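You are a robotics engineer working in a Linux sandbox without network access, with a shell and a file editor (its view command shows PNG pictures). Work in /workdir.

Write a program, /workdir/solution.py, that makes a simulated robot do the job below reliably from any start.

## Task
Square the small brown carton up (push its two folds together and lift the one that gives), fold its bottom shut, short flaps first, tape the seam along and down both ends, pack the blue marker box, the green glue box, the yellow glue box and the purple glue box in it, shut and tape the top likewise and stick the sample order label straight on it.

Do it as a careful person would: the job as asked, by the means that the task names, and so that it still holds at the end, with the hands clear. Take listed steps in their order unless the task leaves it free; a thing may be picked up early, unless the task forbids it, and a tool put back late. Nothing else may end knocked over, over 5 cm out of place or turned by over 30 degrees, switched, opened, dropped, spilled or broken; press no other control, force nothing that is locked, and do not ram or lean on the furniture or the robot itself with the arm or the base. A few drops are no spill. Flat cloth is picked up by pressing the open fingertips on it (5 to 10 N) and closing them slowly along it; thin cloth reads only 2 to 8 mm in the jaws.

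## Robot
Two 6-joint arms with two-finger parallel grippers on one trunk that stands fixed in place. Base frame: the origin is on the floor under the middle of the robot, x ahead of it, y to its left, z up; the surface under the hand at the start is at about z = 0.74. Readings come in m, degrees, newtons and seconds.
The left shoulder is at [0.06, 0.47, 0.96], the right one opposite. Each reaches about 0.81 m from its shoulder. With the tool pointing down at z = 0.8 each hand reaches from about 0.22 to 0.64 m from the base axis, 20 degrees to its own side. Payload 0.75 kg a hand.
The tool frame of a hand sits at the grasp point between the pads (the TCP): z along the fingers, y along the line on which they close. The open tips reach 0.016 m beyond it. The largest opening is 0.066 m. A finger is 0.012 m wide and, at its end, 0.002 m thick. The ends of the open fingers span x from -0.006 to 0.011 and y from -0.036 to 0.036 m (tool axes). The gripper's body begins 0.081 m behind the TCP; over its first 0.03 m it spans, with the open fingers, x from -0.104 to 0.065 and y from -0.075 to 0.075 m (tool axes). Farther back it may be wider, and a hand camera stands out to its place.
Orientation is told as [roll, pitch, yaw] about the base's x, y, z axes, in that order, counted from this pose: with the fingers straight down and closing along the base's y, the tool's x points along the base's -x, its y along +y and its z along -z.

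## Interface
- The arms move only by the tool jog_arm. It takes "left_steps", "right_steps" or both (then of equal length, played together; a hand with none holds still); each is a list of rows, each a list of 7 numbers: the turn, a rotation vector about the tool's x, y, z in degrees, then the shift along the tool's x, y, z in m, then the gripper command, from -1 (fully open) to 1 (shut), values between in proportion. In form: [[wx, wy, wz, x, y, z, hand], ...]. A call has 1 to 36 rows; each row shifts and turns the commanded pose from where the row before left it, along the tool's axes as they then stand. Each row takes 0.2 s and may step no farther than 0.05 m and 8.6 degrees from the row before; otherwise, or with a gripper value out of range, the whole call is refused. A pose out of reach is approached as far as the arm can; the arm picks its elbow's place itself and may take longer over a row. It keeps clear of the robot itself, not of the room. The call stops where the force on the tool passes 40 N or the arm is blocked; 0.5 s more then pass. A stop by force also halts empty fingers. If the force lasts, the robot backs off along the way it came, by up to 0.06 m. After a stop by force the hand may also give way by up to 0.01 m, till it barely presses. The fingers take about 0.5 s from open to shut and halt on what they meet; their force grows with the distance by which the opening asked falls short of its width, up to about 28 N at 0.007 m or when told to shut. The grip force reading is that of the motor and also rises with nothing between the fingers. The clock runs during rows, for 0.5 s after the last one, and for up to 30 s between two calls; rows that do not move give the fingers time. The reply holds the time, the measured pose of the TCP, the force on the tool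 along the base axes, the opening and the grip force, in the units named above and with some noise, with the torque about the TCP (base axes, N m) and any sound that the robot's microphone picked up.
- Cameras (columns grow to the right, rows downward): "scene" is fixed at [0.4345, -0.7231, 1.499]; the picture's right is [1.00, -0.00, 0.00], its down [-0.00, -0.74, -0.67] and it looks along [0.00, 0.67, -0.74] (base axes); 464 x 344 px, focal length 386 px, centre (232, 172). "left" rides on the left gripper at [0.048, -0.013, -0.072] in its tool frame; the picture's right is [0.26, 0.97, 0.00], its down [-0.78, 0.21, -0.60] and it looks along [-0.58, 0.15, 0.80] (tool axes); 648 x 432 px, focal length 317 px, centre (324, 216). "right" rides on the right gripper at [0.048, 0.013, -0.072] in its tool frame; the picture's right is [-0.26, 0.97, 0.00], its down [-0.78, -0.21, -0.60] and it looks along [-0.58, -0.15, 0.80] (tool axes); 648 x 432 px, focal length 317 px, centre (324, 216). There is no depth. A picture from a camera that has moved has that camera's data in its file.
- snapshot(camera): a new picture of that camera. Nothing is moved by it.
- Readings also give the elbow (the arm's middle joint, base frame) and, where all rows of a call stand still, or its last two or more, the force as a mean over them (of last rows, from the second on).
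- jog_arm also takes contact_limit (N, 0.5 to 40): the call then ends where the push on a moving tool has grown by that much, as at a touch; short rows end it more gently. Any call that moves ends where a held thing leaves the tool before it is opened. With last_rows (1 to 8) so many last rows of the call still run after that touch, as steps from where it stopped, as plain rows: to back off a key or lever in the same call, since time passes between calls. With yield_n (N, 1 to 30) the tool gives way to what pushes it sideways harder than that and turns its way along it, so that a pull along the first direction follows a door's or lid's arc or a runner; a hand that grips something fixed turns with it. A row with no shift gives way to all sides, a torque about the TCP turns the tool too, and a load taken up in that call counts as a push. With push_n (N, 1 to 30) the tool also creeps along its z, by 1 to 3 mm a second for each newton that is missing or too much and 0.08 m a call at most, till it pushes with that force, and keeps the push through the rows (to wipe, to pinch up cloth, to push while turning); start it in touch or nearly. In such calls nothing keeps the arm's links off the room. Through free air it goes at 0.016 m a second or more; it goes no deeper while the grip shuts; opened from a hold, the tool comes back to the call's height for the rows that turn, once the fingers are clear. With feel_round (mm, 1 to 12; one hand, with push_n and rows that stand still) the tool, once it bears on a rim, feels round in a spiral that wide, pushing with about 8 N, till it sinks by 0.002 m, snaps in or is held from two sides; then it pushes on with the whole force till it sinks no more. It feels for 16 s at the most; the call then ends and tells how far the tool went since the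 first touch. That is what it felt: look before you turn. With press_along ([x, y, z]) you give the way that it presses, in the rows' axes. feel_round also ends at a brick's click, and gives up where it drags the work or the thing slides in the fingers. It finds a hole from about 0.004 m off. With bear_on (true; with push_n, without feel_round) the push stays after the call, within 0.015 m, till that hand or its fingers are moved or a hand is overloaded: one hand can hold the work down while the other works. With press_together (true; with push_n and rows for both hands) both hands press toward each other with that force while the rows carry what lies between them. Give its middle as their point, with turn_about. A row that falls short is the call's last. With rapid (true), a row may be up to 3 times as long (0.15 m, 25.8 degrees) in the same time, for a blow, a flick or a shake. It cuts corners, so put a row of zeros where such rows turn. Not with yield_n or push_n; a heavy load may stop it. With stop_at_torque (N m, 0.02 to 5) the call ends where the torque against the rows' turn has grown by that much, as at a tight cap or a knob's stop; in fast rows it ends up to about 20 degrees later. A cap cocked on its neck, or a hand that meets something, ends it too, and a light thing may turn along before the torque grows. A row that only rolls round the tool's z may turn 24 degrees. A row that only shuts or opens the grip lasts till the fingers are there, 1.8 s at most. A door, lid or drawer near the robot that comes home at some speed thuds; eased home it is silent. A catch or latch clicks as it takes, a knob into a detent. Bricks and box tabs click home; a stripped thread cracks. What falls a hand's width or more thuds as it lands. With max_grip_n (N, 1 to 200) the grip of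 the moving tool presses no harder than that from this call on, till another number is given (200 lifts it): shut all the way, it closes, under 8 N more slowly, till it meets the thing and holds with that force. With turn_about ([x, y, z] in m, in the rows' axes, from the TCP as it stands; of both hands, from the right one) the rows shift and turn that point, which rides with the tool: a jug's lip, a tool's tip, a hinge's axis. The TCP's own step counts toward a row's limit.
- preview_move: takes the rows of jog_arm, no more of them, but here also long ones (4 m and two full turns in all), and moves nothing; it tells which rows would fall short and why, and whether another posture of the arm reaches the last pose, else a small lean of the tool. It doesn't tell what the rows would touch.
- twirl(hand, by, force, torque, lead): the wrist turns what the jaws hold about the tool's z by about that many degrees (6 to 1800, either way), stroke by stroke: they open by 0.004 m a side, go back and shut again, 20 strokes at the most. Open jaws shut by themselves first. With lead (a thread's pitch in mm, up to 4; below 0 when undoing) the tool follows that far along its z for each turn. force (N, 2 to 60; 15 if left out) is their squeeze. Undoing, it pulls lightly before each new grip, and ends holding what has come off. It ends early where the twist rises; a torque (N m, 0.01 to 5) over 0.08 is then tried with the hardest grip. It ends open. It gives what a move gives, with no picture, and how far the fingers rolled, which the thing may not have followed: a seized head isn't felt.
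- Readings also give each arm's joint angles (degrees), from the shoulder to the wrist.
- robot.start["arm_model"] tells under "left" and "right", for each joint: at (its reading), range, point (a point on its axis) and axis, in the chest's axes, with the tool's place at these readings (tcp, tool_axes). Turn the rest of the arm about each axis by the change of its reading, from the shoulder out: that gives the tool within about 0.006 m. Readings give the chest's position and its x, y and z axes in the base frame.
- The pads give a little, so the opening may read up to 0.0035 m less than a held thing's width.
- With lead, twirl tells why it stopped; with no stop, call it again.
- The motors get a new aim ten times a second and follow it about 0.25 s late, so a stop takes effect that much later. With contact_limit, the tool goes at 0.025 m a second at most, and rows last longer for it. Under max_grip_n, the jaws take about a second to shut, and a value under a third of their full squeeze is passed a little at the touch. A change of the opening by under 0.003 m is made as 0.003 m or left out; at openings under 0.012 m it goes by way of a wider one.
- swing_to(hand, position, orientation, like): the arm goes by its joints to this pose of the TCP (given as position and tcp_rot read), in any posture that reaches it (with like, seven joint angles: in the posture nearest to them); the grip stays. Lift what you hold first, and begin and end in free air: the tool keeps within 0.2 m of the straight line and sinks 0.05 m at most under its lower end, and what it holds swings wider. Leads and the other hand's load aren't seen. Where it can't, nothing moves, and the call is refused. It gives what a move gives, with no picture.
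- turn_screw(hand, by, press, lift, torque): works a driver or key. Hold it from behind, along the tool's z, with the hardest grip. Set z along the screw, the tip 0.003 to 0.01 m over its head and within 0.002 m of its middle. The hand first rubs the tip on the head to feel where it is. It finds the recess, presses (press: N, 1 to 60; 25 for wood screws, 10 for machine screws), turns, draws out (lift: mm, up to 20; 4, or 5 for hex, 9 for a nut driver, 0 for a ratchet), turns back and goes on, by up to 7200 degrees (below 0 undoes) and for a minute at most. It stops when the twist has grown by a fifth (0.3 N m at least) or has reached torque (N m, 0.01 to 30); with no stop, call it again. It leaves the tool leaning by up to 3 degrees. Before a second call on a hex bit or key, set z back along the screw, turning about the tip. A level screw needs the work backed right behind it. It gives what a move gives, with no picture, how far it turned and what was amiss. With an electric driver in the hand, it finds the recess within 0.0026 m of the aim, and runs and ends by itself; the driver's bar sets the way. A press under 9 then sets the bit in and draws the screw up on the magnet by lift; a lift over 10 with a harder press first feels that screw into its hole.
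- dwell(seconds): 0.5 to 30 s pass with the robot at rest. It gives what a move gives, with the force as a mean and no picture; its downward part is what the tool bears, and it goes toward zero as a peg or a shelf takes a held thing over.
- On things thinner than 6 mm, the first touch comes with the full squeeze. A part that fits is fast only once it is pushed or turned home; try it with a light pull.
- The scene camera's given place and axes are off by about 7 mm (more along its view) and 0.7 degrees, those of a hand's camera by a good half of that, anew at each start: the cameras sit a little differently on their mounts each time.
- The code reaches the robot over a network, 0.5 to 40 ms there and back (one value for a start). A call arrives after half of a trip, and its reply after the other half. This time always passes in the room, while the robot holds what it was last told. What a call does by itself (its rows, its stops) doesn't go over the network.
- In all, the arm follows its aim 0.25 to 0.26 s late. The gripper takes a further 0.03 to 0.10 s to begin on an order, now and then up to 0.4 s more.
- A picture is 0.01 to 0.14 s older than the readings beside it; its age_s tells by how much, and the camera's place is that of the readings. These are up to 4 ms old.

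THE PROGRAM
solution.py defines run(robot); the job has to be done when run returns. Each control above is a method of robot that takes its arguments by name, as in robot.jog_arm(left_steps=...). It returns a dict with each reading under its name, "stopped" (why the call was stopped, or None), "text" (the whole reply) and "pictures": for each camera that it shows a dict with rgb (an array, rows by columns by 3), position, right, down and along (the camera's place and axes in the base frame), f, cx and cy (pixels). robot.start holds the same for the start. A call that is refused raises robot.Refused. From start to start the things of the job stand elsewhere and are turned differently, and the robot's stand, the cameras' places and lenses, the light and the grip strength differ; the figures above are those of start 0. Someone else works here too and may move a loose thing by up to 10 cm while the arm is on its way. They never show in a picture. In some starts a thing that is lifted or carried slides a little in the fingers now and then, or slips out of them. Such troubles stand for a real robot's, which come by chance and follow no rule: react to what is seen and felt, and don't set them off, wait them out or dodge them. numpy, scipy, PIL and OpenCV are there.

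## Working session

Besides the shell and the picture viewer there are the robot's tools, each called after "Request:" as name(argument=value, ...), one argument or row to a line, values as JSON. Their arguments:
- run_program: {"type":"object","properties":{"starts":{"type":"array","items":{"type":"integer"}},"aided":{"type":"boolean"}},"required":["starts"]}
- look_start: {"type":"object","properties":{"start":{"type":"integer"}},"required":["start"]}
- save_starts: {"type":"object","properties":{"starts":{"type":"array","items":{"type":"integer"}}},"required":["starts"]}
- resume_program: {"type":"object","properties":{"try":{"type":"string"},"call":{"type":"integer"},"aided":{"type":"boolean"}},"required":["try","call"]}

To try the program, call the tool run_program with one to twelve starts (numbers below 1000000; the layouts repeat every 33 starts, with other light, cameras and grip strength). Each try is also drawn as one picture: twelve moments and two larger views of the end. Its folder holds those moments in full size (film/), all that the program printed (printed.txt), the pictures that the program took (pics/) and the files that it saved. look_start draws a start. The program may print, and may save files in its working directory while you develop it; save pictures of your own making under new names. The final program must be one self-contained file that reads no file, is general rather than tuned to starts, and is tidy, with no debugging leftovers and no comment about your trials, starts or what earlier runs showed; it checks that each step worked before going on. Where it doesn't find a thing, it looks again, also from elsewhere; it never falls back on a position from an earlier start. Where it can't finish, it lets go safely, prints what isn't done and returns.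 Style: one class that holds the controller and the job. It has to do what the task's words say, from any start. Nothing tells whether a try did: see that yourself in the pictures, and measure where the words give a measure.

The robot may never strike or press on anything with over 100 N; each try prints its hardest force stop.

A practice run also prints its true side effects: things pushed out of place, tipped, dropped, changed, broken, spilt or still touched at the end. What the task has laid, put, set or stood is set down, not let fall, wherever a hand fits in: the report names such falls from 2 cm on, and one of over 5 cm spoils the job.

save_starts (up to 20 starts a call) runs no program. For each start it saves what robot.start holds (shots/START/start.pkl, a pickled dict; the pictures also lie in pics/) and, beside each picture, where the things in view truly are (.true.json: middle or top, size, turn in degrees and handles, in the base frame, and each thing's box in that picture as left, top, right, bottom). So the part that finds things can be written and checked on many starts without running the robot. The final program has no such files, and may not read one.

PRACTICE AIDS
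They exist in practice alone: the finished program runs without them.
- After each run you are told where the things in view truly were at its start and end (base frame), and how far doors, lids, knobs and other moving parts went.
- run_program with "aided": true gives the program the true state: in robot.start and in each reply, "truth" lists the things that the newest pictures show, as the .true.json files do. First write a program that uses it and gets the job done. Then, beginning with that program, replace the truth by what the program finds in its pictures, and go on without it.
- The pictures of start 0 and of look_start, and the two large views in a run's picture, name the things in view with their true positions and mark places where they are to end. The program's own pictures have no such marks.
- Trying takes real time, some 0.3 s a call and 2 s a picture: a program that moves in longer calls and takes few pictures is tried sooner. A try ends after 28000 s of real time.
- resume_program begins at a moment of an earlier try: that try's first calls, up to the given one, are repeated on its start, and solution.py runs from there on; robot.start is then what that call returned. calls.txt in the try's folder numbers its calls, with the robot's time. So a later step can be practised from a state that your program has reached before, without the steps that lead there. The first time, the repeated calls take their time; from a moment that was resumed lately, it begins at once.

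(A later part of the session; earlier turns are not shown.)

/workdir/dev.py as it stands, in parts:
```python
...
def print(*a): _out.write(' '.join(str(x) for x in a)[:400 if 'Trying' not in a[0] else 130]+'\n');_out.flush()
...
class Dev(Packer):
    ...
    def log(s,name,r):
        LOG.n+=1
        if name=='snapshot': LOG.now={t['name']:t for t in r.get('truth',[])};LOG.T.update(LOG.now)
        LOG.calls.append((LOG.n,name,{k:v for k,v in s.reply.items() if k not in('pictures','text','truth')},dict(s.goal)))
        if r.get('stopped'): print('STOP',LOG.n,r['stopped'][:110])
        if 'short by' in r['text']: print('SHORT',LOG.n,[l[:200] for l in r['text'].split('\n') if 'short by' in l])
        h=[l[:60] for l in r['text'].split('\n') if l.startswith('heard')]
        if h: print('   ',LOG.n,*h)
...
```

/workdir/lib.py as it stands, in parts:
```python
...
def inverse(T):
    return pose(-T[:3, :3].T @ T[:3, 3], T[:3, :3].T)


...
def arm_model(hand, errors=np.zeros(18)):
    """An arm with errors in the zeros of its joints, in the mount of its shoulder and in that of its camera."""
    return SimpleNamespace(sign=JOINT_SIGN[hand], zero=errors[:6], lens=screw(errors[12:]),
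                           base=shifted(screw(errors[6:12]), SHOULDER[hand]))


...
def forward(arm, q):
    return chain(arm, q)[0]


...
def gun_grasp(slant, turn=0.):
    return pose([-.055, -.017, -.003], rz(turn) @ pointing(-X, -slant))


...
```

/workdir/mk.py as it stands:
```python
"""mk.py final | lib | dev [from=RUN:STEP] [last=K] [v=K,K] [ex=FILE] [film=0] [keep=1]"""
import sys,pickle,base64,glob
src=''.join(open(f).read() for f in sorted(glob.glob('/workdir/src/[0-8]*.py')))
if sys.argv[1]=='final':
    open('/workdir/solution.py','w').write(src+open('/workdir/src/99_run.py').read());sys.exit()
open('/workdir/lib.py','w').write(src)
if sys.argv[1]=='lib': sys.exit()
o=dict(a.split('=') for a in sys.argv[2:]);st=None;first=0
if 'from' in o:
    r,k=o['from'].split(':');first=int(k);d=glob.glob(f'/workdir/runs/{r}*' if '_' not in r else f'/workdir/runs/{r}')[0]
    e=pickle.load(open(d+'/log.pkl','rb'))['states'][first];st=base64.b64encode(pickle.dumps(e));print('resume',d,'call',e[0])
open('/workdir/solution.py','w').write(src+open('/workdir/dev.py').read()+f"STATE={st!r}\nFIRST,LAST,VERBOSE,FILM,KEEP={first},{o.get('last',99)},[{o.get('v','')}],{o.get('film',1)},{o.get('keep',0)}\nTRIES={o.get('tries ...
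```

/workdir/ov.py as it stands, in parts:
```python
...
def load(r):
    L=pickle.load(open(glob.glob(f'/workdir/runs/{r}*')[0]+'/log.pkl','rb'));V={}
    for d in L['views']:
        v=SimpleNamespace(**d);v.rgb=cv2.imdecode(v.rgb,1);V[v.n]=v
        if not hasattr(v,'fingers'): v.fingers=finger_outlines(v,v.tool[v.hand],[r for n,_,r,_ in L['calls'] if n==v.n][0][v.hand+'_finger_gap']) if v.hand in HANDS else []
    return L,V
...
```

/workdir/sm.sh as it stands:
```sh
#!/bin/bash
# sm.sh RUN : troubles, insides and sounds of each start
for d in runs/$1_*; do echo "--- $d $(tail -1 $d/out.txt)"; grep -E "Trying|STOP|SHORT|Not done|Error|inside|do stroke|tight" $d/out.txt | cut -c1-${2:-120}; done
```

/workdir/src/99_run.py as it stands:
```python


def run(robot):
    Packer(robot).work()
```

Request:
run_program(
  starts=[307,308],
  aided=true,
)

```text
start 307: the program ran to its end; ended at 1288 s after 692 calls; force stops 0; side effects: none; picture: runs/127_start307/film.png
truly, at the start (base frame, m): small brown carton middle [0.514, -0.007, 0.742], turned -90.0 degrees; blue marker box middle [0.581, 0.208, 0.76], turned -157.0 degrees; small brown carton inside top [0.47, -0.007, 0.828], turned -90.0 degrees; green glue box middle [0.377, 0.303, 0.761], turned -11.0 degrees; yellow glue box middle [0.364, 0.178, 0.754], turned 53.0 degrees; purple glue box middle [0.322, -0.038, 0.754], turned -84.0 degrees; sample order label middle [0.476, -0.377, 0.815], turned -103.0 degrees; small brown carton back bottom flap middle [0.419, -0.176, 0.752], turned to 0.0 degrees (shut 90.0, open 0.0); small brown carton left bottom flap middle [0.425, 0.029, 0.749], turned to 0.0 degrees (shut 90.0, open 0.0); small brown carton front bottom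 flap middle [0.421, -0.006, 0.742], turned to 0.0 degrees (shut 90.0, open 0.0); small brown carton left wall middle [0.515, 0.028, 0.749], turned to 2.0 degrees (shut 90.0, open 0.0); small brown carton back wall middle [0.513, -0.177, 0.752], turned to 178.0 degrees (shut 90.0, open 0.0); small brown carton left top flap middle [0.605, 0.028, 0.749], turned to 0.0 degrees (shut 90.0, open 0.0); small brown carton back top flap middle [0.607, -0.177, 0.752], turned to 0.0 degrees (shut 90.0, open 0.0); small brown carton front top flap middle [0.608, -0.008, 0.742], turned to 0.0 degrees (shut 90.0, open 0.0); label feeder middle [0.501, -0.383, 0.777], turned -103.0 degrees
truly, at the end (base frame, m): small brown carton middle [0.351, -0.129, 0.792], turned 158.0 degrees; sample order label middle [0.365, -0.086, 0.845], turned -111.0 degrees; label feeder middle [0.501, -0.383, 0.777], turned -103.0 degrees; small brown carton front top flap middle [0.367, -0.089, 0.843], turned to 90.6 degrees (shut 90.0, open 0.0); blue tape gun middle [0.495, -0.585, 0.769], turned -5.0 degrees
truly, parts that move: small brown carton back bottom flap turns from 90 (shut) to 0 (open) degrees: 0 at the start, 0 to 90.7 on the way, 90.3 at the end; small brown carton left bottom flap turns from 90 (shut) to 0 (open) degrees: 0 at the start, -0.4 to 172 on the way, 90 at the end; small brown carton front bottom flap turns from 90 (shut) to 0 (open) degrees: 0 at the start, -0.1 to 90.7 on the way, 90.3 at the end; small brown carton left wall turns from 90 (shut) to 0 (open) degrees: 2 at the start, 2 to 133.5 on the way, 87.8 at the end; small brown carton back wall turns from 90 (shut) to 0 (open) degrees: 178 at the start, 46.5 to 178 on the way, 92.2 at the end; small brown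 carton left top flap turns from 90 (shut) to 0 (open) degrees: 0 at the start, -40.3 to 172 on the way, 103.9 at the end; small brown carton back top flap turns from 90 (shut) to 0 (open) degrees: 0 at the start, -41.3 to 90.6 on the way, 90.5 at the end; small brown carton front top flap turns from 90 (shut) to 0 (open) degrees: 0 at the start, -40.9 to 90.6 on the way, 90.6 at the end

start 308: the program ran to its end; ended at 1127 s after 604 calls; force stops 0; side effects: none; picture: runs/127_start308/film.png
truly, at the start (base frame, m): small brown carton middle [0.453, 0.017, 0.742], turned -76.0 degrees; blue marker box middle [0.481, 0.221, 0.76], turned -152.0 degrees; small brown carton inside top [0.41, 0.007, 0.828], turned -76.0 degrees; green glue box middle [0.397, 0.38, 0.761], turned 55.0 degrees; yellow glue box middle [0.31, 0.233, 0.754], turned 153.0 degrees; purple glue box middle [0.576, 0.459, 0.754], turned 148.0 degrees; sample order label middle [0.524, -0.334, 0.815], turned -96.0 degrees; small brown carton front bottom flap middle [0.362, -0.005, 0.742], turned to 0.0 degrees (shut 90.0, open 0.0); small brown carton left bottom flap middle [0.357, 0.03, 0.749], turned to 0.0 degrees (shut 90.0, open 0.0); small brown carton back bottom flap middle [0.403, -0.17, 0.752], turned to 0.0 degrees (shut 90.0, open 0.0); small brown carton left wall middle [0.445, 0.051, 0.749], turned to 2.0 degrees (shut 90.0, open 0.0); small brown carton left top flap middle [0.532, 0.073, 0.749], turned to 0.0 degrees (shut 90.0, open 0.0); small brown carton back wall middle [0.494, -0.147, 0.752], turned to 178.0 degrees (shut 90.0, open 0.0); small brown carton front top flap middle [0.544, 0.04, 0.742], turned to 0.0 degrees (shut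 90.0, open 0.0); small brown carton back top flap middle [0.585, -0.125, 0.752], turned to 0.0 degrees (shut 90.0, open 0.0)
truly, at the end (base frame, m): small brown carton middle [0.359, -0.137, 0.792], turned 160.0 degrees; sample order label middle [0.371, -0.093, 0.845], turned -109.0 degrees; label feeder middle [0.55, -0.337, 0.777], turned -96.0 degrees; small brown carton front top flap middle [0.374, -0.097, 0.843], turned to 90.6 degrees (shut 90.0, open 0.0); blue tape gun middle [0.514, -0.538, 0.769], turned 22.0 degrees
truly, parts that move: small brown carton front bottom flap turns from 90 (shut) to 0 (open) degrees: 0 at the start, -1.5 to 90.8 on the way, 90.2 at the end; small brown carton left bottom flap turns from 90 (shut) to 0 (open) degrees: 0 at the start, 0 to 172 on the way, 89.9 at the end; small brown carton back bottom flap turns from 90 (shut) to 0 (open) degrees: 0 at the start, -1.2 to 90.7 on the way, 90.2 at the end; small brown carton left wall turns from 90 (shut) to 0 (open) degrees: 2 at the start, 2 to 134.7 on the way, 88.5 at the end; small brown carton left top flap turns from 90 (shut) to 0 (open) degrees: 0 at the start, -37.9 to 172 on the way, 103.9 at the end; small brown carton back wall turns from 90 (shut) to 0 (open) degrees: 178 at the start, 45.3 to 178 on the way, 91.5 at the end; small brown carton front top flap turns from 90 (shut) to 0 (open) degrees: 0 at the start, -38.5 to 90.7 on the way, 90.6 at the end; small brown carton back top flap turns from 90 (shut) to 0 (open) degrees: 0 at the start, -41.2 to 90.7 on the way, 90.6 at the end
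```

```bash
cd /workdir; ./sm.sh 127; grep -n "==\|do \|inspect" runs/127_start308/out.txt | sed -n '/== 15/,/== 17/p'; sed -n '/== 2 /,/== 4 /p' runs/127_start307/out.txt | cut -c1-170; sed -n '/== 9 /,/== 14 /p' runs/127_start307/out.txt | grep -v "inspect\|   do" | cut -c1-170
```

```text
--- runs/127_start307 time 1288.2 calls 692
  do stroke [20] [0, 0]
Trying to put the gun down: the gun is not to be seen
Trying to spread the top flaps: the carton is not where it was
Trying to pack the yellow box: the carton is not where it was
  inside y=6,14 y(1,41,36,0,2)
  inside y=7,30 y(2,58,36,0,2)
STOP 394 stopped in row 6 (left hand): the held thing left the tool; the commanded pose is now the measured one
Trying to pack the purple box: stopped in row 6 (left hand): the held thing left the tool; the commanded pose is now the
Trying to pack the purple box: the carton is not where it was
  inside p=47,-84 y(2,59,31,0,7) p(44,-29,26,-88,3)
Trying to pack the green box: the carton is not where it was
  inside p=54,-84 y(2,59,30,0,6) p(53,-29,25,-90,3) g(-9,-28,25,-89,1)
  inside p=40,-84 y(3,58,28,0,6) p(35,-30,23,-90,0) g(-12,-28,25,-90,0)
  inside p=39,-84 y(4,59,27,0,5) p(34,-29,23,-89,0) g(-14,-28,25,-89,0)
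  inside p=38,-84 y(3,58,27,0,5) p(34,-28,22,-88,0) g(-14,-28,25,-88,0)
  inside g=-12,-76 y(3,58,27,0,5) p(34,-28,22,-88,0) g(-14,-28,25,-88,0)
Trying to pack the blue box: the carton is not where it was
  inside b=-7,-72 y(3,58,27,0,5) p(34,-28,22,-88,0) g(-14,-28,25,-88,0) b(-9,-7,66,-89,0)
  do stroke [20] [0, 0]
--- runs/127_start308 time 1126.8 calls 604
Trying to make room: the yellow is not where it was
Trying to square the carton up: the carton is not square
  do stroke [20] [0, 0]
  inside y=5,16 y(3,43,27,0,0)
  inside y=5,32 y(3,58,26,0,0)
  inside p=43,-84 y(2,59,23,0,1) p(41,-29,22,-88,0)
  inside p=51,-84 y(2,59,22,0,1) p(49,-30,22,-88,0) g(-11,-30,25,-90,0)
  inside p=35,-84 y(2,59,22,0,1) p(34,-29,21,-88,0) g(-14,-30,25,-88,0)
  inside g=-15,-84 y(2,59,22,0,1) p(34,-29,21,-88,0) g(-14,-30,25,-88,0)
  inside b=-5,-72 y(2,59,22,0,0) p(34,-29,21,-88,0) g(-14,-30,25,-88,0) b(-4,-5,66,-89,0)
  do stroke [20] [0, 0]
138:== 15 fold the long top flaps n472 t869
139:  do action [48] [0, 0]
143:== 16 tape the top n485 t891
144:  do action [50, 0] [0]
147:  do show_gun [20] [0]
148:  inspect 500 (0,0,-4,0,1,0) 0.77 193 true roller(3,-3,-1) centre(3,-3,-1)
149:  do stroke [20] [0, 0]
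163:== 17 put the gun back n539 t1009
== 2 square the carton up n103 t175
  do action [28, 0, -90] [0, 0]
  conf 106 carton (-1,5,0) 56 30
  see 134 carton  (409,3,-100,86,0,-2,0,0) moved(6,-12,0) err(-1,-1,-1) 0.99 273
[136] end B(411,10,742) y-99 t0 LW86 
== 3 stand it on its top n136 t229
  do action [0.05, 20, 0.365, 0] [0, 0]
  conf 141 carton (1,2,0) 50 4
  see 156 carton  (364,0,-90,89,0,-2,1,2) moved(-1,0,0) err(-4,1,-1) 0.93 282
[158] end B(281,-1,876) y-89 t90 LW90 
== 4 fold the short bottom flaps n158 t265
== 9 spread the top flaps n294 t536
  do action [] [0, 0]
  conf 297 carton (0,9,-1) 48 12
  do action [] [0, 0]
  conf 306 carton (4,1,8) 35 32
Trying to spread the top flaps: the carton is not where it was
  see 314 carton  (377,25,-25,91,-18,0,-17,-2) moved(-3,-2,0) err(-1,-1,0) 0.91 226
  do action [] [0, 0]
  conf 318 carton (2,-1,2) 55 13
  do action [] [0, 0]
  conf 327 carton (-1,-12,3) 30 33
  see 335 carton  (377,26,-25,90,-17,-22,-20,-20) moved(-1,1,1) err(-4,0,0) 0.91 237
[337] end B(347,-54,792) y155 t90 BT-22 FB91 FT-21 LT-20 LW88 RB107 RT-20 
== 10 pack the yellow box n337 t613
  do pick [0, 0, 0] [0]
  conf 340 yellow (-4,0,0) 90 0
  conf 344 yellow (-1,0,0) 116 0
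  do lower [0, 0] [0]
  conf 352 carton (2,3,1) 35 51
Trying to pack the yellow box: the carton is not where it was
  see 360 carton  (377,26,-24,91,-23,-23,-24,-22) moved(1,0,1) err(-3,0,1) 0.95 113
  do lower [0, 0] [0]
  conf 364 carton (0,1,0) 52 17
  inside y=6,14 y(1,41,36,0,2)
  do shove [3, 0] [0]
  inside y=7,30 y(2,58,36,0,2)
[382] end B(347,-52,792) y155 t90 BB91 BT-22 FT-21 LT-20 LW88 RB101 RT-20 
== 11 pack the purple box n382 t688
  do pick [0, 22, 0] [0]
  conf 385 purple (0,2,0) 67 0
  conf 389 purple (0,1,0) 105 0
  do lower [6, 0] [0]
STOP 394 stopped in row 6 (left hand): the held thing left the tool; the commanded pose is now the measured one
Trying to pack the purple box: stopped in row 6 (left hand): the held thing left the tool; the commanded pose is now the measured 
  see 405 carton  (379,27,-24,91,-16,-23,-21,-21) moved(2,0,0) err(-2,-1,1) 0.98 259
  see 410 purple  (511,408,-90) moved(-12,40,5) err(1,0,0) 0.98 63
  do pick [0, 22, 0] [0]
  conf 414 purple (-1,0,0) 70 0
  conf 416 purple (0,1,0) 104 0
  do lower [6, 0] [0]
  conf 424 carton (0,5,-1) 33 48
Trying to pack the purple box: the carton is not where it was
  see 432 carton  (379,27,-24,91,-16,-22,-21,-23) moved(0,-1,0) err(-2,-1,1) 0.96 115
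  do lower [3, 0] [0]
  conf 436 carton (-1,2,-1) 54 19
  inside p=47,-84 y(2,59,31,0,7) p(44,-29,26,-88,3)
[447] end B(347,-53,792) y155 t90 BB90 BT-22 FT-21 LT-20 LW88 RB100 RT-20 
== 12 pack the green box n447 t793
  do pick [180, 22, -10] [0]
  conf 450 green (0,-1,-1) 52 0
  conf 453 green (1,0,1) 97 0
  do lower [0, 0] [0]
  conf 461 carton (-2,0,-3) 29 47
Trying to pack the green box: the carton is not where it was
  see 469 carton  (378,26,-24,92,-21,-22,-27,-22) moved(1,0,0) err(-3,-1,1) 0.95 125
  do lower [0, 0] [0]
  conf 473 carton (0,1,0) 58 15
  inside p=54,-84 y(2,59,30,0,6) p(53,-29,25,-90,3) g(-9,-28,25,-89,1)
  do nudge [20, 180] [0]
  inside p=40,-84 y(3,58,28,0,6) p(35,-30,23,-90,0) g(-12,-28,25,-90,0)
  do nudge [12, 180] [0]
  inside p=39,-84 y(4,59,27,0,5) p(34,-29,23,-89,0) g(-14,-28,25,-89,0)
  do nudge [12, 180] [0]
  inside p=38,-84 y(3,58,27,0,5) p(34,-28,22,-88,0) g(-14,-28,25,-88,0)
  inside g=-12,-76 y(3,58,27,0,5) p(34,-28,22,-88,0) g(-14,-28,25,-88,0)
[507] end B(324,-40,792) y151 t90 BB90 BT-22 FT-21 LT-20 LW88 RB96 RT-20 
== 13 pack the blue box n507 t933
  do pick [0, 22, 0] [0]
  conf 510 blue (3,3,0) 70 0
  conf 512 blue (0,1,0) 105 0
  do lower [0, 0] [0]
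  conf 520 carton (-3,-9,-5) 32 46
Trying to pack the blue box: the carton is not where it was
  see 529 carton  (360,37,-29,92,-20,-23,-25,-22) moved(1,0,0) err(-3,0,0) 0.98 124
  do lower [0, 0] [0]
  conf 533 carton (0,0,0) 49 16
  inside b=-7,-72 y(3,58,27,0,5) p(34,-28,22,-88,0) g(-14,-28,25,-88,0) b(-9,-7,66,-89,0)
[543] end B(324,-40,792) y151 t90 BB90 BT-22 FT-21 LT-20 LW88 RB96 RT-20 
== 14 fold the short top flaps n543 t997
```

```bash
cd /workdir && python3 mk.py lib >/dev/null; cat > gr.py <<'E'
"""gr.py RUN... : gravity in the gun frame along all calls in which the gun is held"""
import sys,pickle,glob
from lib import *
np.set_printoptions(precision=2,suppress=True,linewidth=200)
A=arm_model(RIGHT);G=inverse(gun_grasp(54))
def grav(q): return (forward(A,q)@G)[:3,:3].T@-Z
if __name__=='__main__':
  print('fail',grav(np.array([19.1,-9.3,105.7,19.9,28.8,-66.7])),(forward(A,np.array([19.1,-9.3,105.7,19.9,28.8,-66.7]))@G)[:3,3])
  L=pickle.load(open(f'runs/{sys.argv[1]}/log.pkl','rb'))
  a,b=map(int,sys.argv[2].split('-'))
  for n,name,r,goal in L['calls']:
    if a<=n<=b and name!='snapshot':
        q=np.delete(r['right_joint angles'],2);print(n,r['time'],q.round(),grav(q),r['right_finger_gap'],r['right_grasp_force'])
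E
python3 gr.py 127_start308 485-506
```

```text
fail [ 0.8  -0.57  0.17] [ 0.54 -0.3   1.09]
486 894.0 [ 25.  -7.  96.  23.  85. -36.] [ 0.92  0.27 -0.29] 0.0659 0.1
487 900.8 [-30.  20. 130.  98.  38.  41.] [ 0.06 -0.01 -1.  ] 0.05 0.1
489 902.0 [-30.  26. 130. 106.  39.  32.] [ 0.07 -0.   -1.  ] 0.05 0.1
490 903.0 [-30.  26. 129. 106.  39.  32.] [ 0.06 -0.   -1.  ] 0.05 0.0
492 905.4 [-30.  34. 128. 113.  41.  23.] [ 0.07 -0.   -1.  ] 0.05 0.1
493 907.4 [-30.  34. 128. 113.  41.  22.] [ 0.06 -0.   -1.  ] 0.0219 33.1
494 910.1 [-30.  16. 130.  93.  37.  47.] [ 0.07 -0.01 -1.  ] 0.0217 33.0
495 918.7 [-13.   9.  94.  57.  48.  -1.] [ 0.56  0.82 -0.14] 0.0217 33.4
496 925.5 [ 27.  -9. 111.   2.  32. -76.] [ 0.68 -0.69 -0.25] 0.0217 32.7
497 930.5 [  53.  -12.  116.  -47.   37. -118.] [ 0.  0. -1.] 0.0217 32.6
498 933.4 [  53.  -12.  116.  -47.   37. -118.] [ 0.  0. -1.] 0.0217 33.2
501 936.8 [  53.  -12.  116.  -47.   37. -118.] [ 0.01  0.01 -1.  ] 0.0217 33.0
502 940.4 [ 39.   5.  94. -19.  44. -86.] [ 0.45 -0.59 -0.67] 0.0217 33.4
503 944.2 [ 33.  26.  69.  18.  50. -48.] [ 0.98 -0.2   0.02] 0.0217 33.0
505 945.8 [ 33.  26.  69.  18.  50. -48.] [ 0.98 -0.2   0.03] 0.0217 33.0
506 947.8 [ 33.  26.  68.  18.  51. -48.] [ 0.98 -0.2   0.03] 0.0217 33.2
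```

```bash
cd /workdir && cat > gr2.py <<'E'
import sys,pickle,glob
from gr import *
for d in sorted(glob.glob('runs/11[89]_*')+glob.glob('runs/120_*')+glob.glob('runs/127_*')):
    try: L=pickle.load(open(d+'/log.pkl','rb'))
    except Exception: continue
    o=[];prev=None;worst=None
    for n,name,r,goal in L['calls']:
        held=.018<r['right_finger_gap']<.026 and r['right_grasp_force']>15
        q=np.delete(r['right_joint angles'],2)
        if held and prev is not None:
            g=np.array([grav(p) for p in np.linspace(prev,q,12)])
            k=g[:,2].argmax()
            if g[k,2]>.15: o.append(f'{n}:z{g[k,2]:.2f}')
            if g[:,0].min()<-.3: o.append(f'{n}:x{g[:,0].min():.2f}')
        prev=q if held else None
    ins=[l.split()[1:3] for l in open(d+'/out.txt') if 'inspect' in l and 'roller' in l]
    print(d[5:],o,ins)
E
python3 gr2.py
```

```text
118_start200 [] [['174', '(1,0,0,1,3,1)'], ['487', '(0,0,1,0,2,1)']]
118_start204 ['169:z0.30', '444:z0.19', '445:z0.24', '446:z0.24'] [['173', '(0,0,0,0,-3,0)'], ['450', '(-1,0,0,0,-5,0)']]
118_start205 ['187:z0.19', '188:z0.19'] [['191', '(5,0,1,1,3,0)'], ['450', '(5,0,-1,0,1,0)']]
118_start207 ['242:z0.25', '243:z0.25', '244:z0.26', '245:z0.26', '246:z0.26', '247:z0.26', '248:z0.26', '249:z0.26', '250:z0.26', '251:z0.26', '252:z0.27', '253:z0.27', '254:z0.27', '255:z0.27', '256:z0.28', '257:z0.28', '258:z0.26', '259:z0.25', '260:z0.25', '261:z0.25', '262:z0.25', '263:z0.25', '264:z0.25', '265:z0.25', '266:z0.20', '274:z0.22', '275:z0.22', '276:z0.22', '524:z0.19'] [['239', '(-1,1,-4,0,17,1)'], ['528', '(4,0,-6,0,22,0)'], ['534', '(3,0,-5,0,23,0)'], ['580', '(2,1,-1,0,3,0)']]
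119_start210 ['173:z0.22', '425:z0.21'] [['177', '(4,-1,-4,1,-1,0)'], ['429', '(1,0,-2,1,0,0)']]
119_start212 ['190:z0.33', '191:z0.33', '198:z0.16', '199:z0.16', '200:z0.16', '201:z0.17', '202:z0.17', '203:z0.16', '204:z0.16', '205:z0.16', '206:z0.17', '207:z0.17', '208:z0.17', '209:z0.18', '210:z0.18', '211:z0.17', '212:z0.16', '213:z0.16', '214:z0.16', '215:z0.16', '216:z0.16', '217:z0.16', '218:z0.16', '509:z0.15', '510:z0.15', '514:z0.15', '515:z0.15', '516:z0.15', '517:z0.15', '519:z0.15', '520:z0.15'] [['195', '(-1,0,-4,1,5,0)'], ['500', '(1,0,-3,0,5,0)']]
119_start214 ['435:z0.15'] [['192', '(2,0,-4,1,0,0)'], ['440', '(-1,0,-6,0,2,0)']]
119_start216 ['223:z0.31', '224:z0.40', '225:z0.40', '482:z0.40', '483:z0.40', '484:z0.43'] [['229', '(2,0,-2,1,2,0)'], ['488', '(4,0,-2,0,1,-1)']]
120_start219 ['203:z0.16', '204:z0.16', '440:z0.27'] [['188', '(0,-1,2,2,6,-1)'], ['444', '(1,-1,2,1,-1,0)']]
120_start222 ['469:z0.20'] [['204', '(5,0,0,1,7,0)'], ['474', '(2,0,-3,1,0,1)']]
120_start223 ['183:z0.30', '444:z0.26', '445:z0.23'] [['187', '(1,0,-4,0,1,1)'], ['448', '(0,0,-3,0,1,1)']]
120_start224 ['217:z0.17', '218:z0.19', '489:z0.44'] [['222', '(3,0,-3,0,2,-1)'], ['493', '(2,0,-2,0,0,-1)']]
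120_start226 ['198:z0.21', '199:z0.21', '200:z0.21', '201:z0.21', '202:z0.21', '203:z0.21', '204:z0.22', '205:z0.22', '206:z0.22', '207:z0.22', '208:z0.22', '209:z0.22', '210:z0.22', '211:z0.23', '212:z0.23', '213:z0.22', '214:z0.21', '215:z0.21', '216:z0.21', '217:z0.20', '218:z0.20', '219:z0.20', '220:z0.20', '221:z0.20', '222:z0.17', '230:z0.18', '231:z0.18', '232:z0.18'] [['195', '(6,0,-2,1,13,0)']]
120_start227 [] [['232', '(1,0,-5,0,-2,0)'], ['526', '(3,0,-4,0,-1,0)']]
120_start228 ['177:z0.35', '439:z0.20', '440:z0.24'] [['182', '(-2,0,0,1,2,0)'], ['444', '(1,0,-2,0,0,0)']]
127_start307 ['198:z0.25', '585:z0.28'] [['203', '(0,0,-3,0,-4,1)'], ['589', '(3,0,-1,0,3,0)']]
127_start308 ['250:z0.30', '251:z0.30', '496:z0.15'] [['255', '(-1,-1,-3,1,3,0)'], ['500', '(0,0,-4,0,1,0)']]
```

```bash
cd /workdir && sed -n '/== 2 /,/== 4 /p' runs/127_start308/out.txt | cut -c1-170; sed -n '/== 7 /,/== 8 /p' runs/127_start307/out.txt | cut -c1-170; cat src/50_carton.py
```

```text
== 2 square the carton up n103 t174
  do action [28, 0, -90] [0, 0]
  conf 106 carton (0,-1,0) 96 0
  see 131 carton  (438,-36,-99,2,0,0,0,0) moved(-11,-84,0) err(-1,2,0) 1.00 325 0.36 150 flat 4
Trying to square the carton up: the carton is not square
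  see 144 carton  (438,-36,-99,2,0,0,0,0) moved(0,0,0) err(-1,2,0) 0.99 379
  do slide [-0.04, 0] [0, 0]
  conf 148 carton (0,0,0) 114 12
  see 156 carton  (431,-13,-100,2,0,0,0,0) moved(1,-3,0) err(-1,3,1) 0.98 395
  do action [28, 0, -90] [0, 0]
  conf 160 carton (0,-1,0) 91 0
  see 186 carton  (455,43,-97,88,0,-1,0,0) moved(12,-10,3) err(-2,2,0) 0.96 370
[188] end B(457,43,742) y-97 t0 LW88 
== 3 stand it on its top n188 t316
  do action [0.025, 27, 0.365, 0] [0, 0]
  conf 193 carton (0,0,0) 125 2
  see 208 carton  (365,0,-90,91,1,3,0,2) moved(0,0,0) err(-3,2,1) 0.95 426
[210] end B(281,-2,876) y-91 t90 LW91 
== 4 fold the short bottom flaps n210 t353
== 7 put the gun down n240 t432
  do action [50, 0, 0] [0]
  see 249 gun NOT (485,-583,-4) moved(0,0,0) err(-15,2,0) 0.44 58 0.30 38 upended 5
  see 251 gun NOT (485,-583,-4) moved(0,0,0) err(-15,2,0) 0.44 108 0.17 41 upended 5
  see 253 gun NOT (485,-583,-4) moved(0,0,0) err(-15,2,0) 0.52 185 0.52 183 upended 5
Trying to put the gun down: the gun is not to be seen
  see 265 gun NOT (485,-583,-4) moved(0,0,0) err(-15,2,0) 0.61 151 0.59 148 upended 5
  see 269 gun  (497,-584,-4) moved(12,-1,0) err(-3,1,0) 0.66 293 0.65 296 upended 5
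[271] end B(341,-127,876) y-18 t90 BB91 FB91 LB108 LW88 RB108 
== 8 turn the carton over n271 t482

    # ---- The carton

    def rim(self):
        """The middle of the upper end of the standing carton."""
        return carton_pose(self.stance, self.place['carton']) @ pose(HEIGHT / 2 * Z)

    def foresee(self, stance, figures, long=0., short=0.):
        """Note how the carton should stand after a motion."""
        self.stance = stance
        self.note('carton', [*figures[:3], 2 if stance == 'flat' else 90, long, short, long, short])
        self.require(lambda: self.nearness('carton', ['table'] + ['stand'] * (stance == 'flat')) > .004 + .006 * self.wary,
                     'the carton would touch something')

    def drag(self, goal):
        """Slide the flat carton under the fingertips of both hands."""
        def slide(across, tilt):
            def at(figures, z):
                points = {h: carry(flat_pose(*figures), (-.15 * SIDE[h], across, .011 + z)) for h in HANDS}
                return {h: tips(p, pointing(unit((p - SHOULDER[h]) * [1, 1, 0]), tilt)) for h, p in points.items()}

            self.gap = {h: .004 for h in HANDS}
            self.reach(at(self.place['carton'][:3], .06))
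            self.confirm('carton')
            way = np.linspace(self.place['carton'][:3], goal, 4)
            self.move(at(way[0], .001), speed=.06)
            self.press({h: -7 * Z for h in HANDS})
            self.move(*(at(figures, .001) for figures in way[1:]), speed=.04, turn=10)
            self.move(at(goal, .06), pushes={h: 0 * Z for h in HANDS})
            for figures in way[2:]:
                self.foresee('flat', figures)

        self.perform(slide, product((-.04, 0, .04), (0, 9)), touching=['carton'])
        self.watch('carton')

    def site(self, best, *steps, sliding=False):
        """A place for the standing carton, as near as can be to the best one, at which these steps can be done."""
        def workable(figures, wary):
            if sliding:
                self.slide(figures)
            self.wary = wary
            self.foresee(self.stance, figures, *self.place['carton'][4:6])
            for step in steps:
                step()

        best = np.maximum(best, (self.table[0, 0] + .045, -1, -90))
        places = best + np.array(list(product((0, .015, .03), np.arange(-3, 5) * .015, (0, 5, -5, 10))))
        places = sorted(places, key=lambda f: norm((f - best) * [1, 1, .003]))[:50]
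        return next((f for wary in (1, .4, 0) for f in places if self.feasible(workable, f, wary)), best)

    def slide(self, goal):
        """Slide the standing carton to a goal between the open fingers of both hands."""
        def action(*tilts):
            def at(figures, out=0., up=0.):
                T = flat_pose(*figures, self.rim()[2, 3] - .03 + up)
                return {h: T @ corner(SIDE[h] * (.0883 + out) * Y, pointing(-SIDE[h] * Y, tilt)) for h, tilt in zip(HANDS, tilts)}

            start, self.gap = self.place['carton'], {h: OPEN for h in HANDS}
            self.reach(at(start[:3], .045, .03))
            self.confirm('carton')
            self.move(at(start[:3], .02), at(start[:3]), speed=.05)
            self.press({h: -6 * SIDE[h] * self.rim()[:3, 1] for h in HANDS})
            self.move(*(at(figures) for figures in np.linspace(start[:3], goal, 4)[1:]), speed=.04, turn=10)
            self.press({h: 0 * Z for h in HANDS})
            self.move(at(goal, .02), at(goal, .045, .03), speed=.05)
            self.foresee(self.stance, goal, *start[4:6])

        self.perform(action, product((78, 68, 58), repeat=2), touching=['carton'])
        self.watch('carton')

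    def handily(self, best, step):
        """Do a step on the standing carton. If it stands badly for that, free the hands and slide it first."""
        if not self.feasible(step):
            self.free_hands()
            self.slide(self.site(best, step, sliding=True))
        step()

    def feel_table(self):
        """Lower both hands in small steps till they sink no more."""
        hands = () if self.rehearsal else HANDS
        for _ in range(7):
            if hands:
                before = {h: self.tool(h)[2, 3] for h in hands}
                self.shift({h: -.002 * Z for h in hands})
                hands = [h for h in hands if before[h] - self.tool(h)[2, 3] > .0004]

    def square(self):
        """Push the folds together, lift the right one, and bend the walls beyond square so that they stay there.

        Where the right arm would not reach, the left hand slides the carton toward it on the way.
        """
        def left(out, z=0.):
            return {LEFT: T @ tips(np.array([-.2425 - out, 0, floor[LEFT] + z + .0015]), pointing(X, 45) @ rz(turn))}

        def right(radius, angle, tilt, z=0., pivot=0.):
            return {RIGHT: T @ corner((pivot, 0, floor[RIGHT] + BOARD + z) + radius * ry(-angle) @ X, pointing(-X, tilt))}

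        def top(angle, z=0.):
            return {LEFT: T @ tips((-.18, 0, BOARD + z) + WIDTH * ry(-angle) @ X, pointing(X, 0) @ rz(turn))}

        def span():
            return norm(carry(self.tool(LEFT), TIP * Z) - carry(self.tool(RIGHT), (-.006, 0, TIP)))

        def action(late, slide, way):
            nonlocal T, turn, floor
            T, turn, floor, self.gap = start, way, {h: 0. for h in HANDS}, {LEFT: 0, RIGHT: OPEN}
            self.reach({**left(.032, .07), **right(.164, shear, early, .07)})
            self.confirm('carton')
            low = {**left(.032), **right(.164, 2, early)}
            self.move({h: shifted(low[h], .004 * Z) for h in HANDS}, speed=.06)
            self.feel_table()
            floor, table = {h: (self.tool(h) - low[h])[2, 3] + .0005 for h in HANDS}, self.tool(LEFT)[2, 3]
            self.move({**left(.032, .002), **right(.164, shear, early)}, speed=.04)
            for out in .025, .016, .007, -.002:
                floor[LEFT] += max(0, table + .002 - self.tool(LEFT)[2, 3])
                self.move(left(out, .002), speed=.03)
            self.shift({LEFT: (table + .0005 - self.tool(LEFT)[2, 3]) * Z})
            if shear < 12:
                self.foresee('flat', [*carry(T, (WIDTH - LENGTH) / 2 * X)[:2], heading(T)])
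                shut = span()
                for angle, radius in (4.5, .394), (8, .39), (11, .385), (12, .376):
                    self.move(right(radius, angle, early + 2, pivot=-.241), speed=.04)
                    if span() < shut - .005:
                        break
                else:
                    self.move(right(.4, 7, early, pivot=-.241), right(.165, 6, early), right(.19, 4, early), left(.015, .01), speed=.04)
                    self.expect(False, 'the carton does not open')
            marks, foot = [], inverse(T) @ self.target(LEFT)
            for angle in range(max(35, 10 * int(shear / 10) + 15), 96, 10):
                T = start @ pose(np.interp(angle, [25, 65], [0, slide]) * X)
                marks.append({LEFT: T @ foot, **right(.16, angle, np.interp(angle, [35, 95], [30, late]))})
            self.move(*marks, speed=.05)
            self.move(right(.157, 97, late), speed=.03)
            self.move({**left(.03, .01), **right(.157, 99, late)}, left(.1, .08), left(.12, .2), top(98, .04), speed=.1)
            self.move(top(98), speed=.05)
            self.press({LEFT: -15 * Z})
            self.move({**top(107), **right(.165, 106, late)}, speed=.05)
            self.shift({RIGHT: .06 * T[:3, 0] + .08 * Z})
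            self.move(top(118), top(129, -.002), speed=.05, pushes={LEFT: -5 * Z})
            self.call('dwell', seconds=4)
            self.move(top(120), top(110), top(100), top(90), top(90, .05), speed=.08, pushes={LEFT: 0 * Z})
            self.foresee('lying', [*carry(T, -LENGTH / 2 * X)[:2], heading(T)])

        shear, T, turn, floor = self.place['carton'][3], None, None, None
        start = flat_pose(*self.place['carton'][:3]) @ pose(((LENGTH - WIDTH * cos(shear)) / 2 + .018) * X)
        early = (33, 37, 30)[self.tries % 3]
        if shear < 78:
            if self.stance == 'flat' and not self.rehearsal and not self.feasible(self.square):
                self.make_room()
                return self.square()
            self.perform(action, product((28, 36), (0, .03, .06), (90, -90)), touching=['carton', 'table'])
            self.watch('carton')
        return self.expect(self.place['carton'][3] > 78, 'the carton is not square')

    def upend(self):
        """Take the carton by its short bottom flaps and stand it on its top flaps."""
        def action(up, lean, *end):
            def at(angle, lift=0., back=0.):
                start, share = self.place['carton'], angle / 90
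                p = (1 - share) * carry(carton_pose('lying', start), .117 * Z)[:2] + share * np.array(end)
                T = flat_pose(*p, (1 - share) * start[2] - 90 * share, TABLE + .254 * sin(angle) + .0883 * cos(angle) + lift)
                R = pointing(Y, 90 - lean)
                return {h: T @ pose(R=rx(-angle)) @ pose((-.1215 * SIDE[h], 0, up) - back * R[:, 2], R) for h in HANDS}

            self.gap = {h: .04 for h in HANDS}
            self.reach(at(0, back=.07))
            self.confirm('carton')
            self.move(at(0, back=.04))
            self.settle(*HANDS)
            self.move(at(0), speed=.06)
            self.grip({h: 0 for h in HANDS})
            self.move(*(at(angle, .02) for angle in range(0, 91, 15)), speed=.1)
            self.move(at(90), speed=.04)
            self.grip({h: .03 for h in HANDS})
            self.shift({h: .04 * Z - .03 * X for h in HANDS})
            self.foresee('upended', [*end, -90])

        grasps = (0, 27), (0, 32), (.025, 27), (.05, 20), (.04, 27)
        ends = [x for x in (.385, .365, .345, .325) if x > min(.38, self.table[0, 0] + .07)]
        if self.stance != 'upended':
            self.square()
            self.perform(action, [(*grasp, x, 0) for grasp in grasps for x in ends], touching=['carton'])
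            self.watch('carton')
        self.expect(self.stance == 'upended', 'the carton does not stand')

    def crease(self):
        """Fold both short flaps in, pinch them against their walls, and take the carton by them to where it can be shut."""
        def action(*leans):
            def at(x, z, gap=OPEN):
                mark = {}
                for hand, lean in zip(HANDS, leans):
                    point = np.array([SIDE[hand] * (x - .1215 - gap / 2), lean / 400 - .02, z - BOARD])
                    mark[hand] = self.rim() @ tips(point, pointing(Y, lean * np.interp(x, [-.05, .04], [2, 1])))
                return mark

            self.gap = {h: OPEN for h in HANDS}
            self.reach(at(-.05, .1))
            self.confirm('carton')
            self.move(at(-.05, .06), *(at(.055 * sin(a) - .004 * cos(a), .055 * cos(a) + .004 * sin(a)) for a in (-15, 0, 20, 40, 60, 80, 95)),
                      at(.05, -.022), speed=.06)
            self.expect(all(self.tool(h)[2, 3] < self.target(h)[2, 3] + .015 for h in HANDS), 'a short flap is not folded in')
            self.insist(at(.005, -.022, .008), gaps={h: 0 for h in HANDS}, speed=.02, max_grip_n=200)
            self.call('dwell', seconds=3)
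            pinched = self.rehearsal or all(.0038 < self.opening(h) < .012 for h in HANDS)
            start, marks = self.place['carton'], []
            for figures in np.linspace(start[:3], goal if pinched else start[:3], 5):
                self.foresee(self.stance, figures, start[4], 100)
                marks.append(at(.005, -.012 if self.stance == 'upended' else -.02, .008))
            self.move(*marks, at(.005, -.02, .008), speed=.08)
            self.insist(at(.052, -.022), gaps={h: OPEN for h in HANDS}, speed=.03)
            self.move(at(.052, .02), at(-.03, .03))
            self.expect(pinched, 'something is in the way of a short flap')

        best = SEALING if self.stance == 'upended' else CLOSING
        goal = best if self.rehearsal else self.site(best, self.fold, self.tape)
        self.perform(action, product((0, 10), (18, 22)), touching=['carton'])
        self.watch('carton')

    def insist(self, mark, **options):
        """A move in which the fingers may lose their touch with the work."""
        for _ in range(4):
            try:
                return self.move(mark, **options)
            except Trouble as trouble:
                if 'left the tool' not in str(trouble):
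                    raise
        raise Trouble('the fingers keep losing their hold')

    def fold(self):
        """Fold both long flaps in at once, and hold them down till their creases have taken it."""
        def action(most):
            def at(a, z=0.):
                p = rx(a) @ (0, .002, .062) + (0, .0865, z + .002)
                tilt = np.interp(a, [0, 70], [20, most])
                return {h: self.rim() @ corner(p * (1, SIDE[h], 1), pointing(-SIDE[h] * Y, tilt)) for h in HANDS}

            first, self.gap = min(self.place['carton'][[4, 6]].min(), 0) - 18, {h: OPEN for h in HANDS}
            self.reach(at(first, .05))
            self.confirm('carton')
            self.move(at(first))
            self.move(*(at(a) for a in np.linspace(first, 92, 9)[1:]), speed=.05)
            self.call('dwell', seconds=4)
            self.move(at(75), at(50), at(30), at(30, .04), speed=.08)
            self.foresee(self.stance, self.place['carton'], 52, 100)

        self.perform(action, [(48,), (44,), (40,)], touching=['carton'])
        self.watch('carton')
        self.expect(self.place['carton'][[4, 6]].min() > 35, 'the long flaps do not stay in')

    def turn_over(self):
        """Clamp the carton by its long walls. The right hand rolls it over, with the left fingertips for a pivot."""
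        def action(share):
            def at(angle, lift=0., out=0.):
                z = max(.106 * cos(angle), -.0845 * cos(angle)) + .1233 * abs(sin(angle)) + lift
                T = flat_pose(*(start + angle / 180 * (goal - start)), TABLE + z)
                down, dip = ry(angle) @ -Z, np.interp(angle, [0, 60, 120, 180], [7, 0, 0, -9])
                return {LEFT: T @ tips((.0883 + out) * Y, pointing(-Y, 81)),
                        RIGHT: T @ tips(-(.0883 + out) * Y, frame(Y * cos(dip) + down * sin(dip), -down) @ rz(12))}

            start, across, self.gap = self.place['carton'][:3], self.rim()[:3, 1], {LEFT: 0, RIGHT: OPEN}
            goal = start + share * (np.maximum(FILLING, (self.table[0, 0] + .045, -1, -90)) - start)
            self.reach(at(0, .04, .035))
            self.confirm('carton')
            self.move(at(0, 0, .02), at(0, 0, .006))
            self.settle(*HANDS)
            self.move(at(0), speed=.03)
            self.press({h: -14 * SIDE[h] * across for h in HANDS})
            self.move(at(0, .02), speed=.04)
            self.move(*(at(angle, .02) for angle in range(15, 181, 15)), speed=.08, turn=25)
            self.move(at(180, -.001), speed=.03)
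            self.press({h: 0 * Z for h in HANDS})
            self.move(at(180, 0, .015), at(180, .04, .035), speed=.05)
            self.foresee('upright', goal)

        if self.stance != 'upright':
            self.perform(action, [(1,), (.5,), (0,)], touching=['carton'])
            self.watch('carton')

    def flare(self):
        """Bend the top flaps outward, so that there is room for the hand between them."""
        def action(side, half, flap, turns):
            def at(a, up=0., back=0.):
                return {h: self.rim() @ tips(SIDE[h] * side * (half + flap * sin(a) + .031 - back) + (flap * cos(a) - .018 + up) * Z, R)
                        for h, R in zip(HANDS, turns)}

            self.gap = {h: OPEN for h in HANDS}
            self.reach(at(0, .04, .015))
            self.confirm('carton')
            self.move(at(0, 0, .015))
            self.move(at(0), at(12), at(25), at(38), speed=.05)
            self.call('dwell', seconds=3)
            self.move(at(15), at(15, .04))

        self.perform(partial(action, Y, .0865, LONG_FLAP), [([pointing(-X, -t)] * 2,) for t in (10, 18)], touching=['carton'])
        self.foresee('upright', self.place['carton'], -19)
        self.perform(partial(action, -X, .1215, SHORT_FLAP), [([pointing(-Y, 0), pointing(Y, t)],) for t in (25, 32, 39)],
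                     touching=['carton'])
        self.foresee('upright', self.place['carton'], -19, -19)
        self.watch('carton')
```

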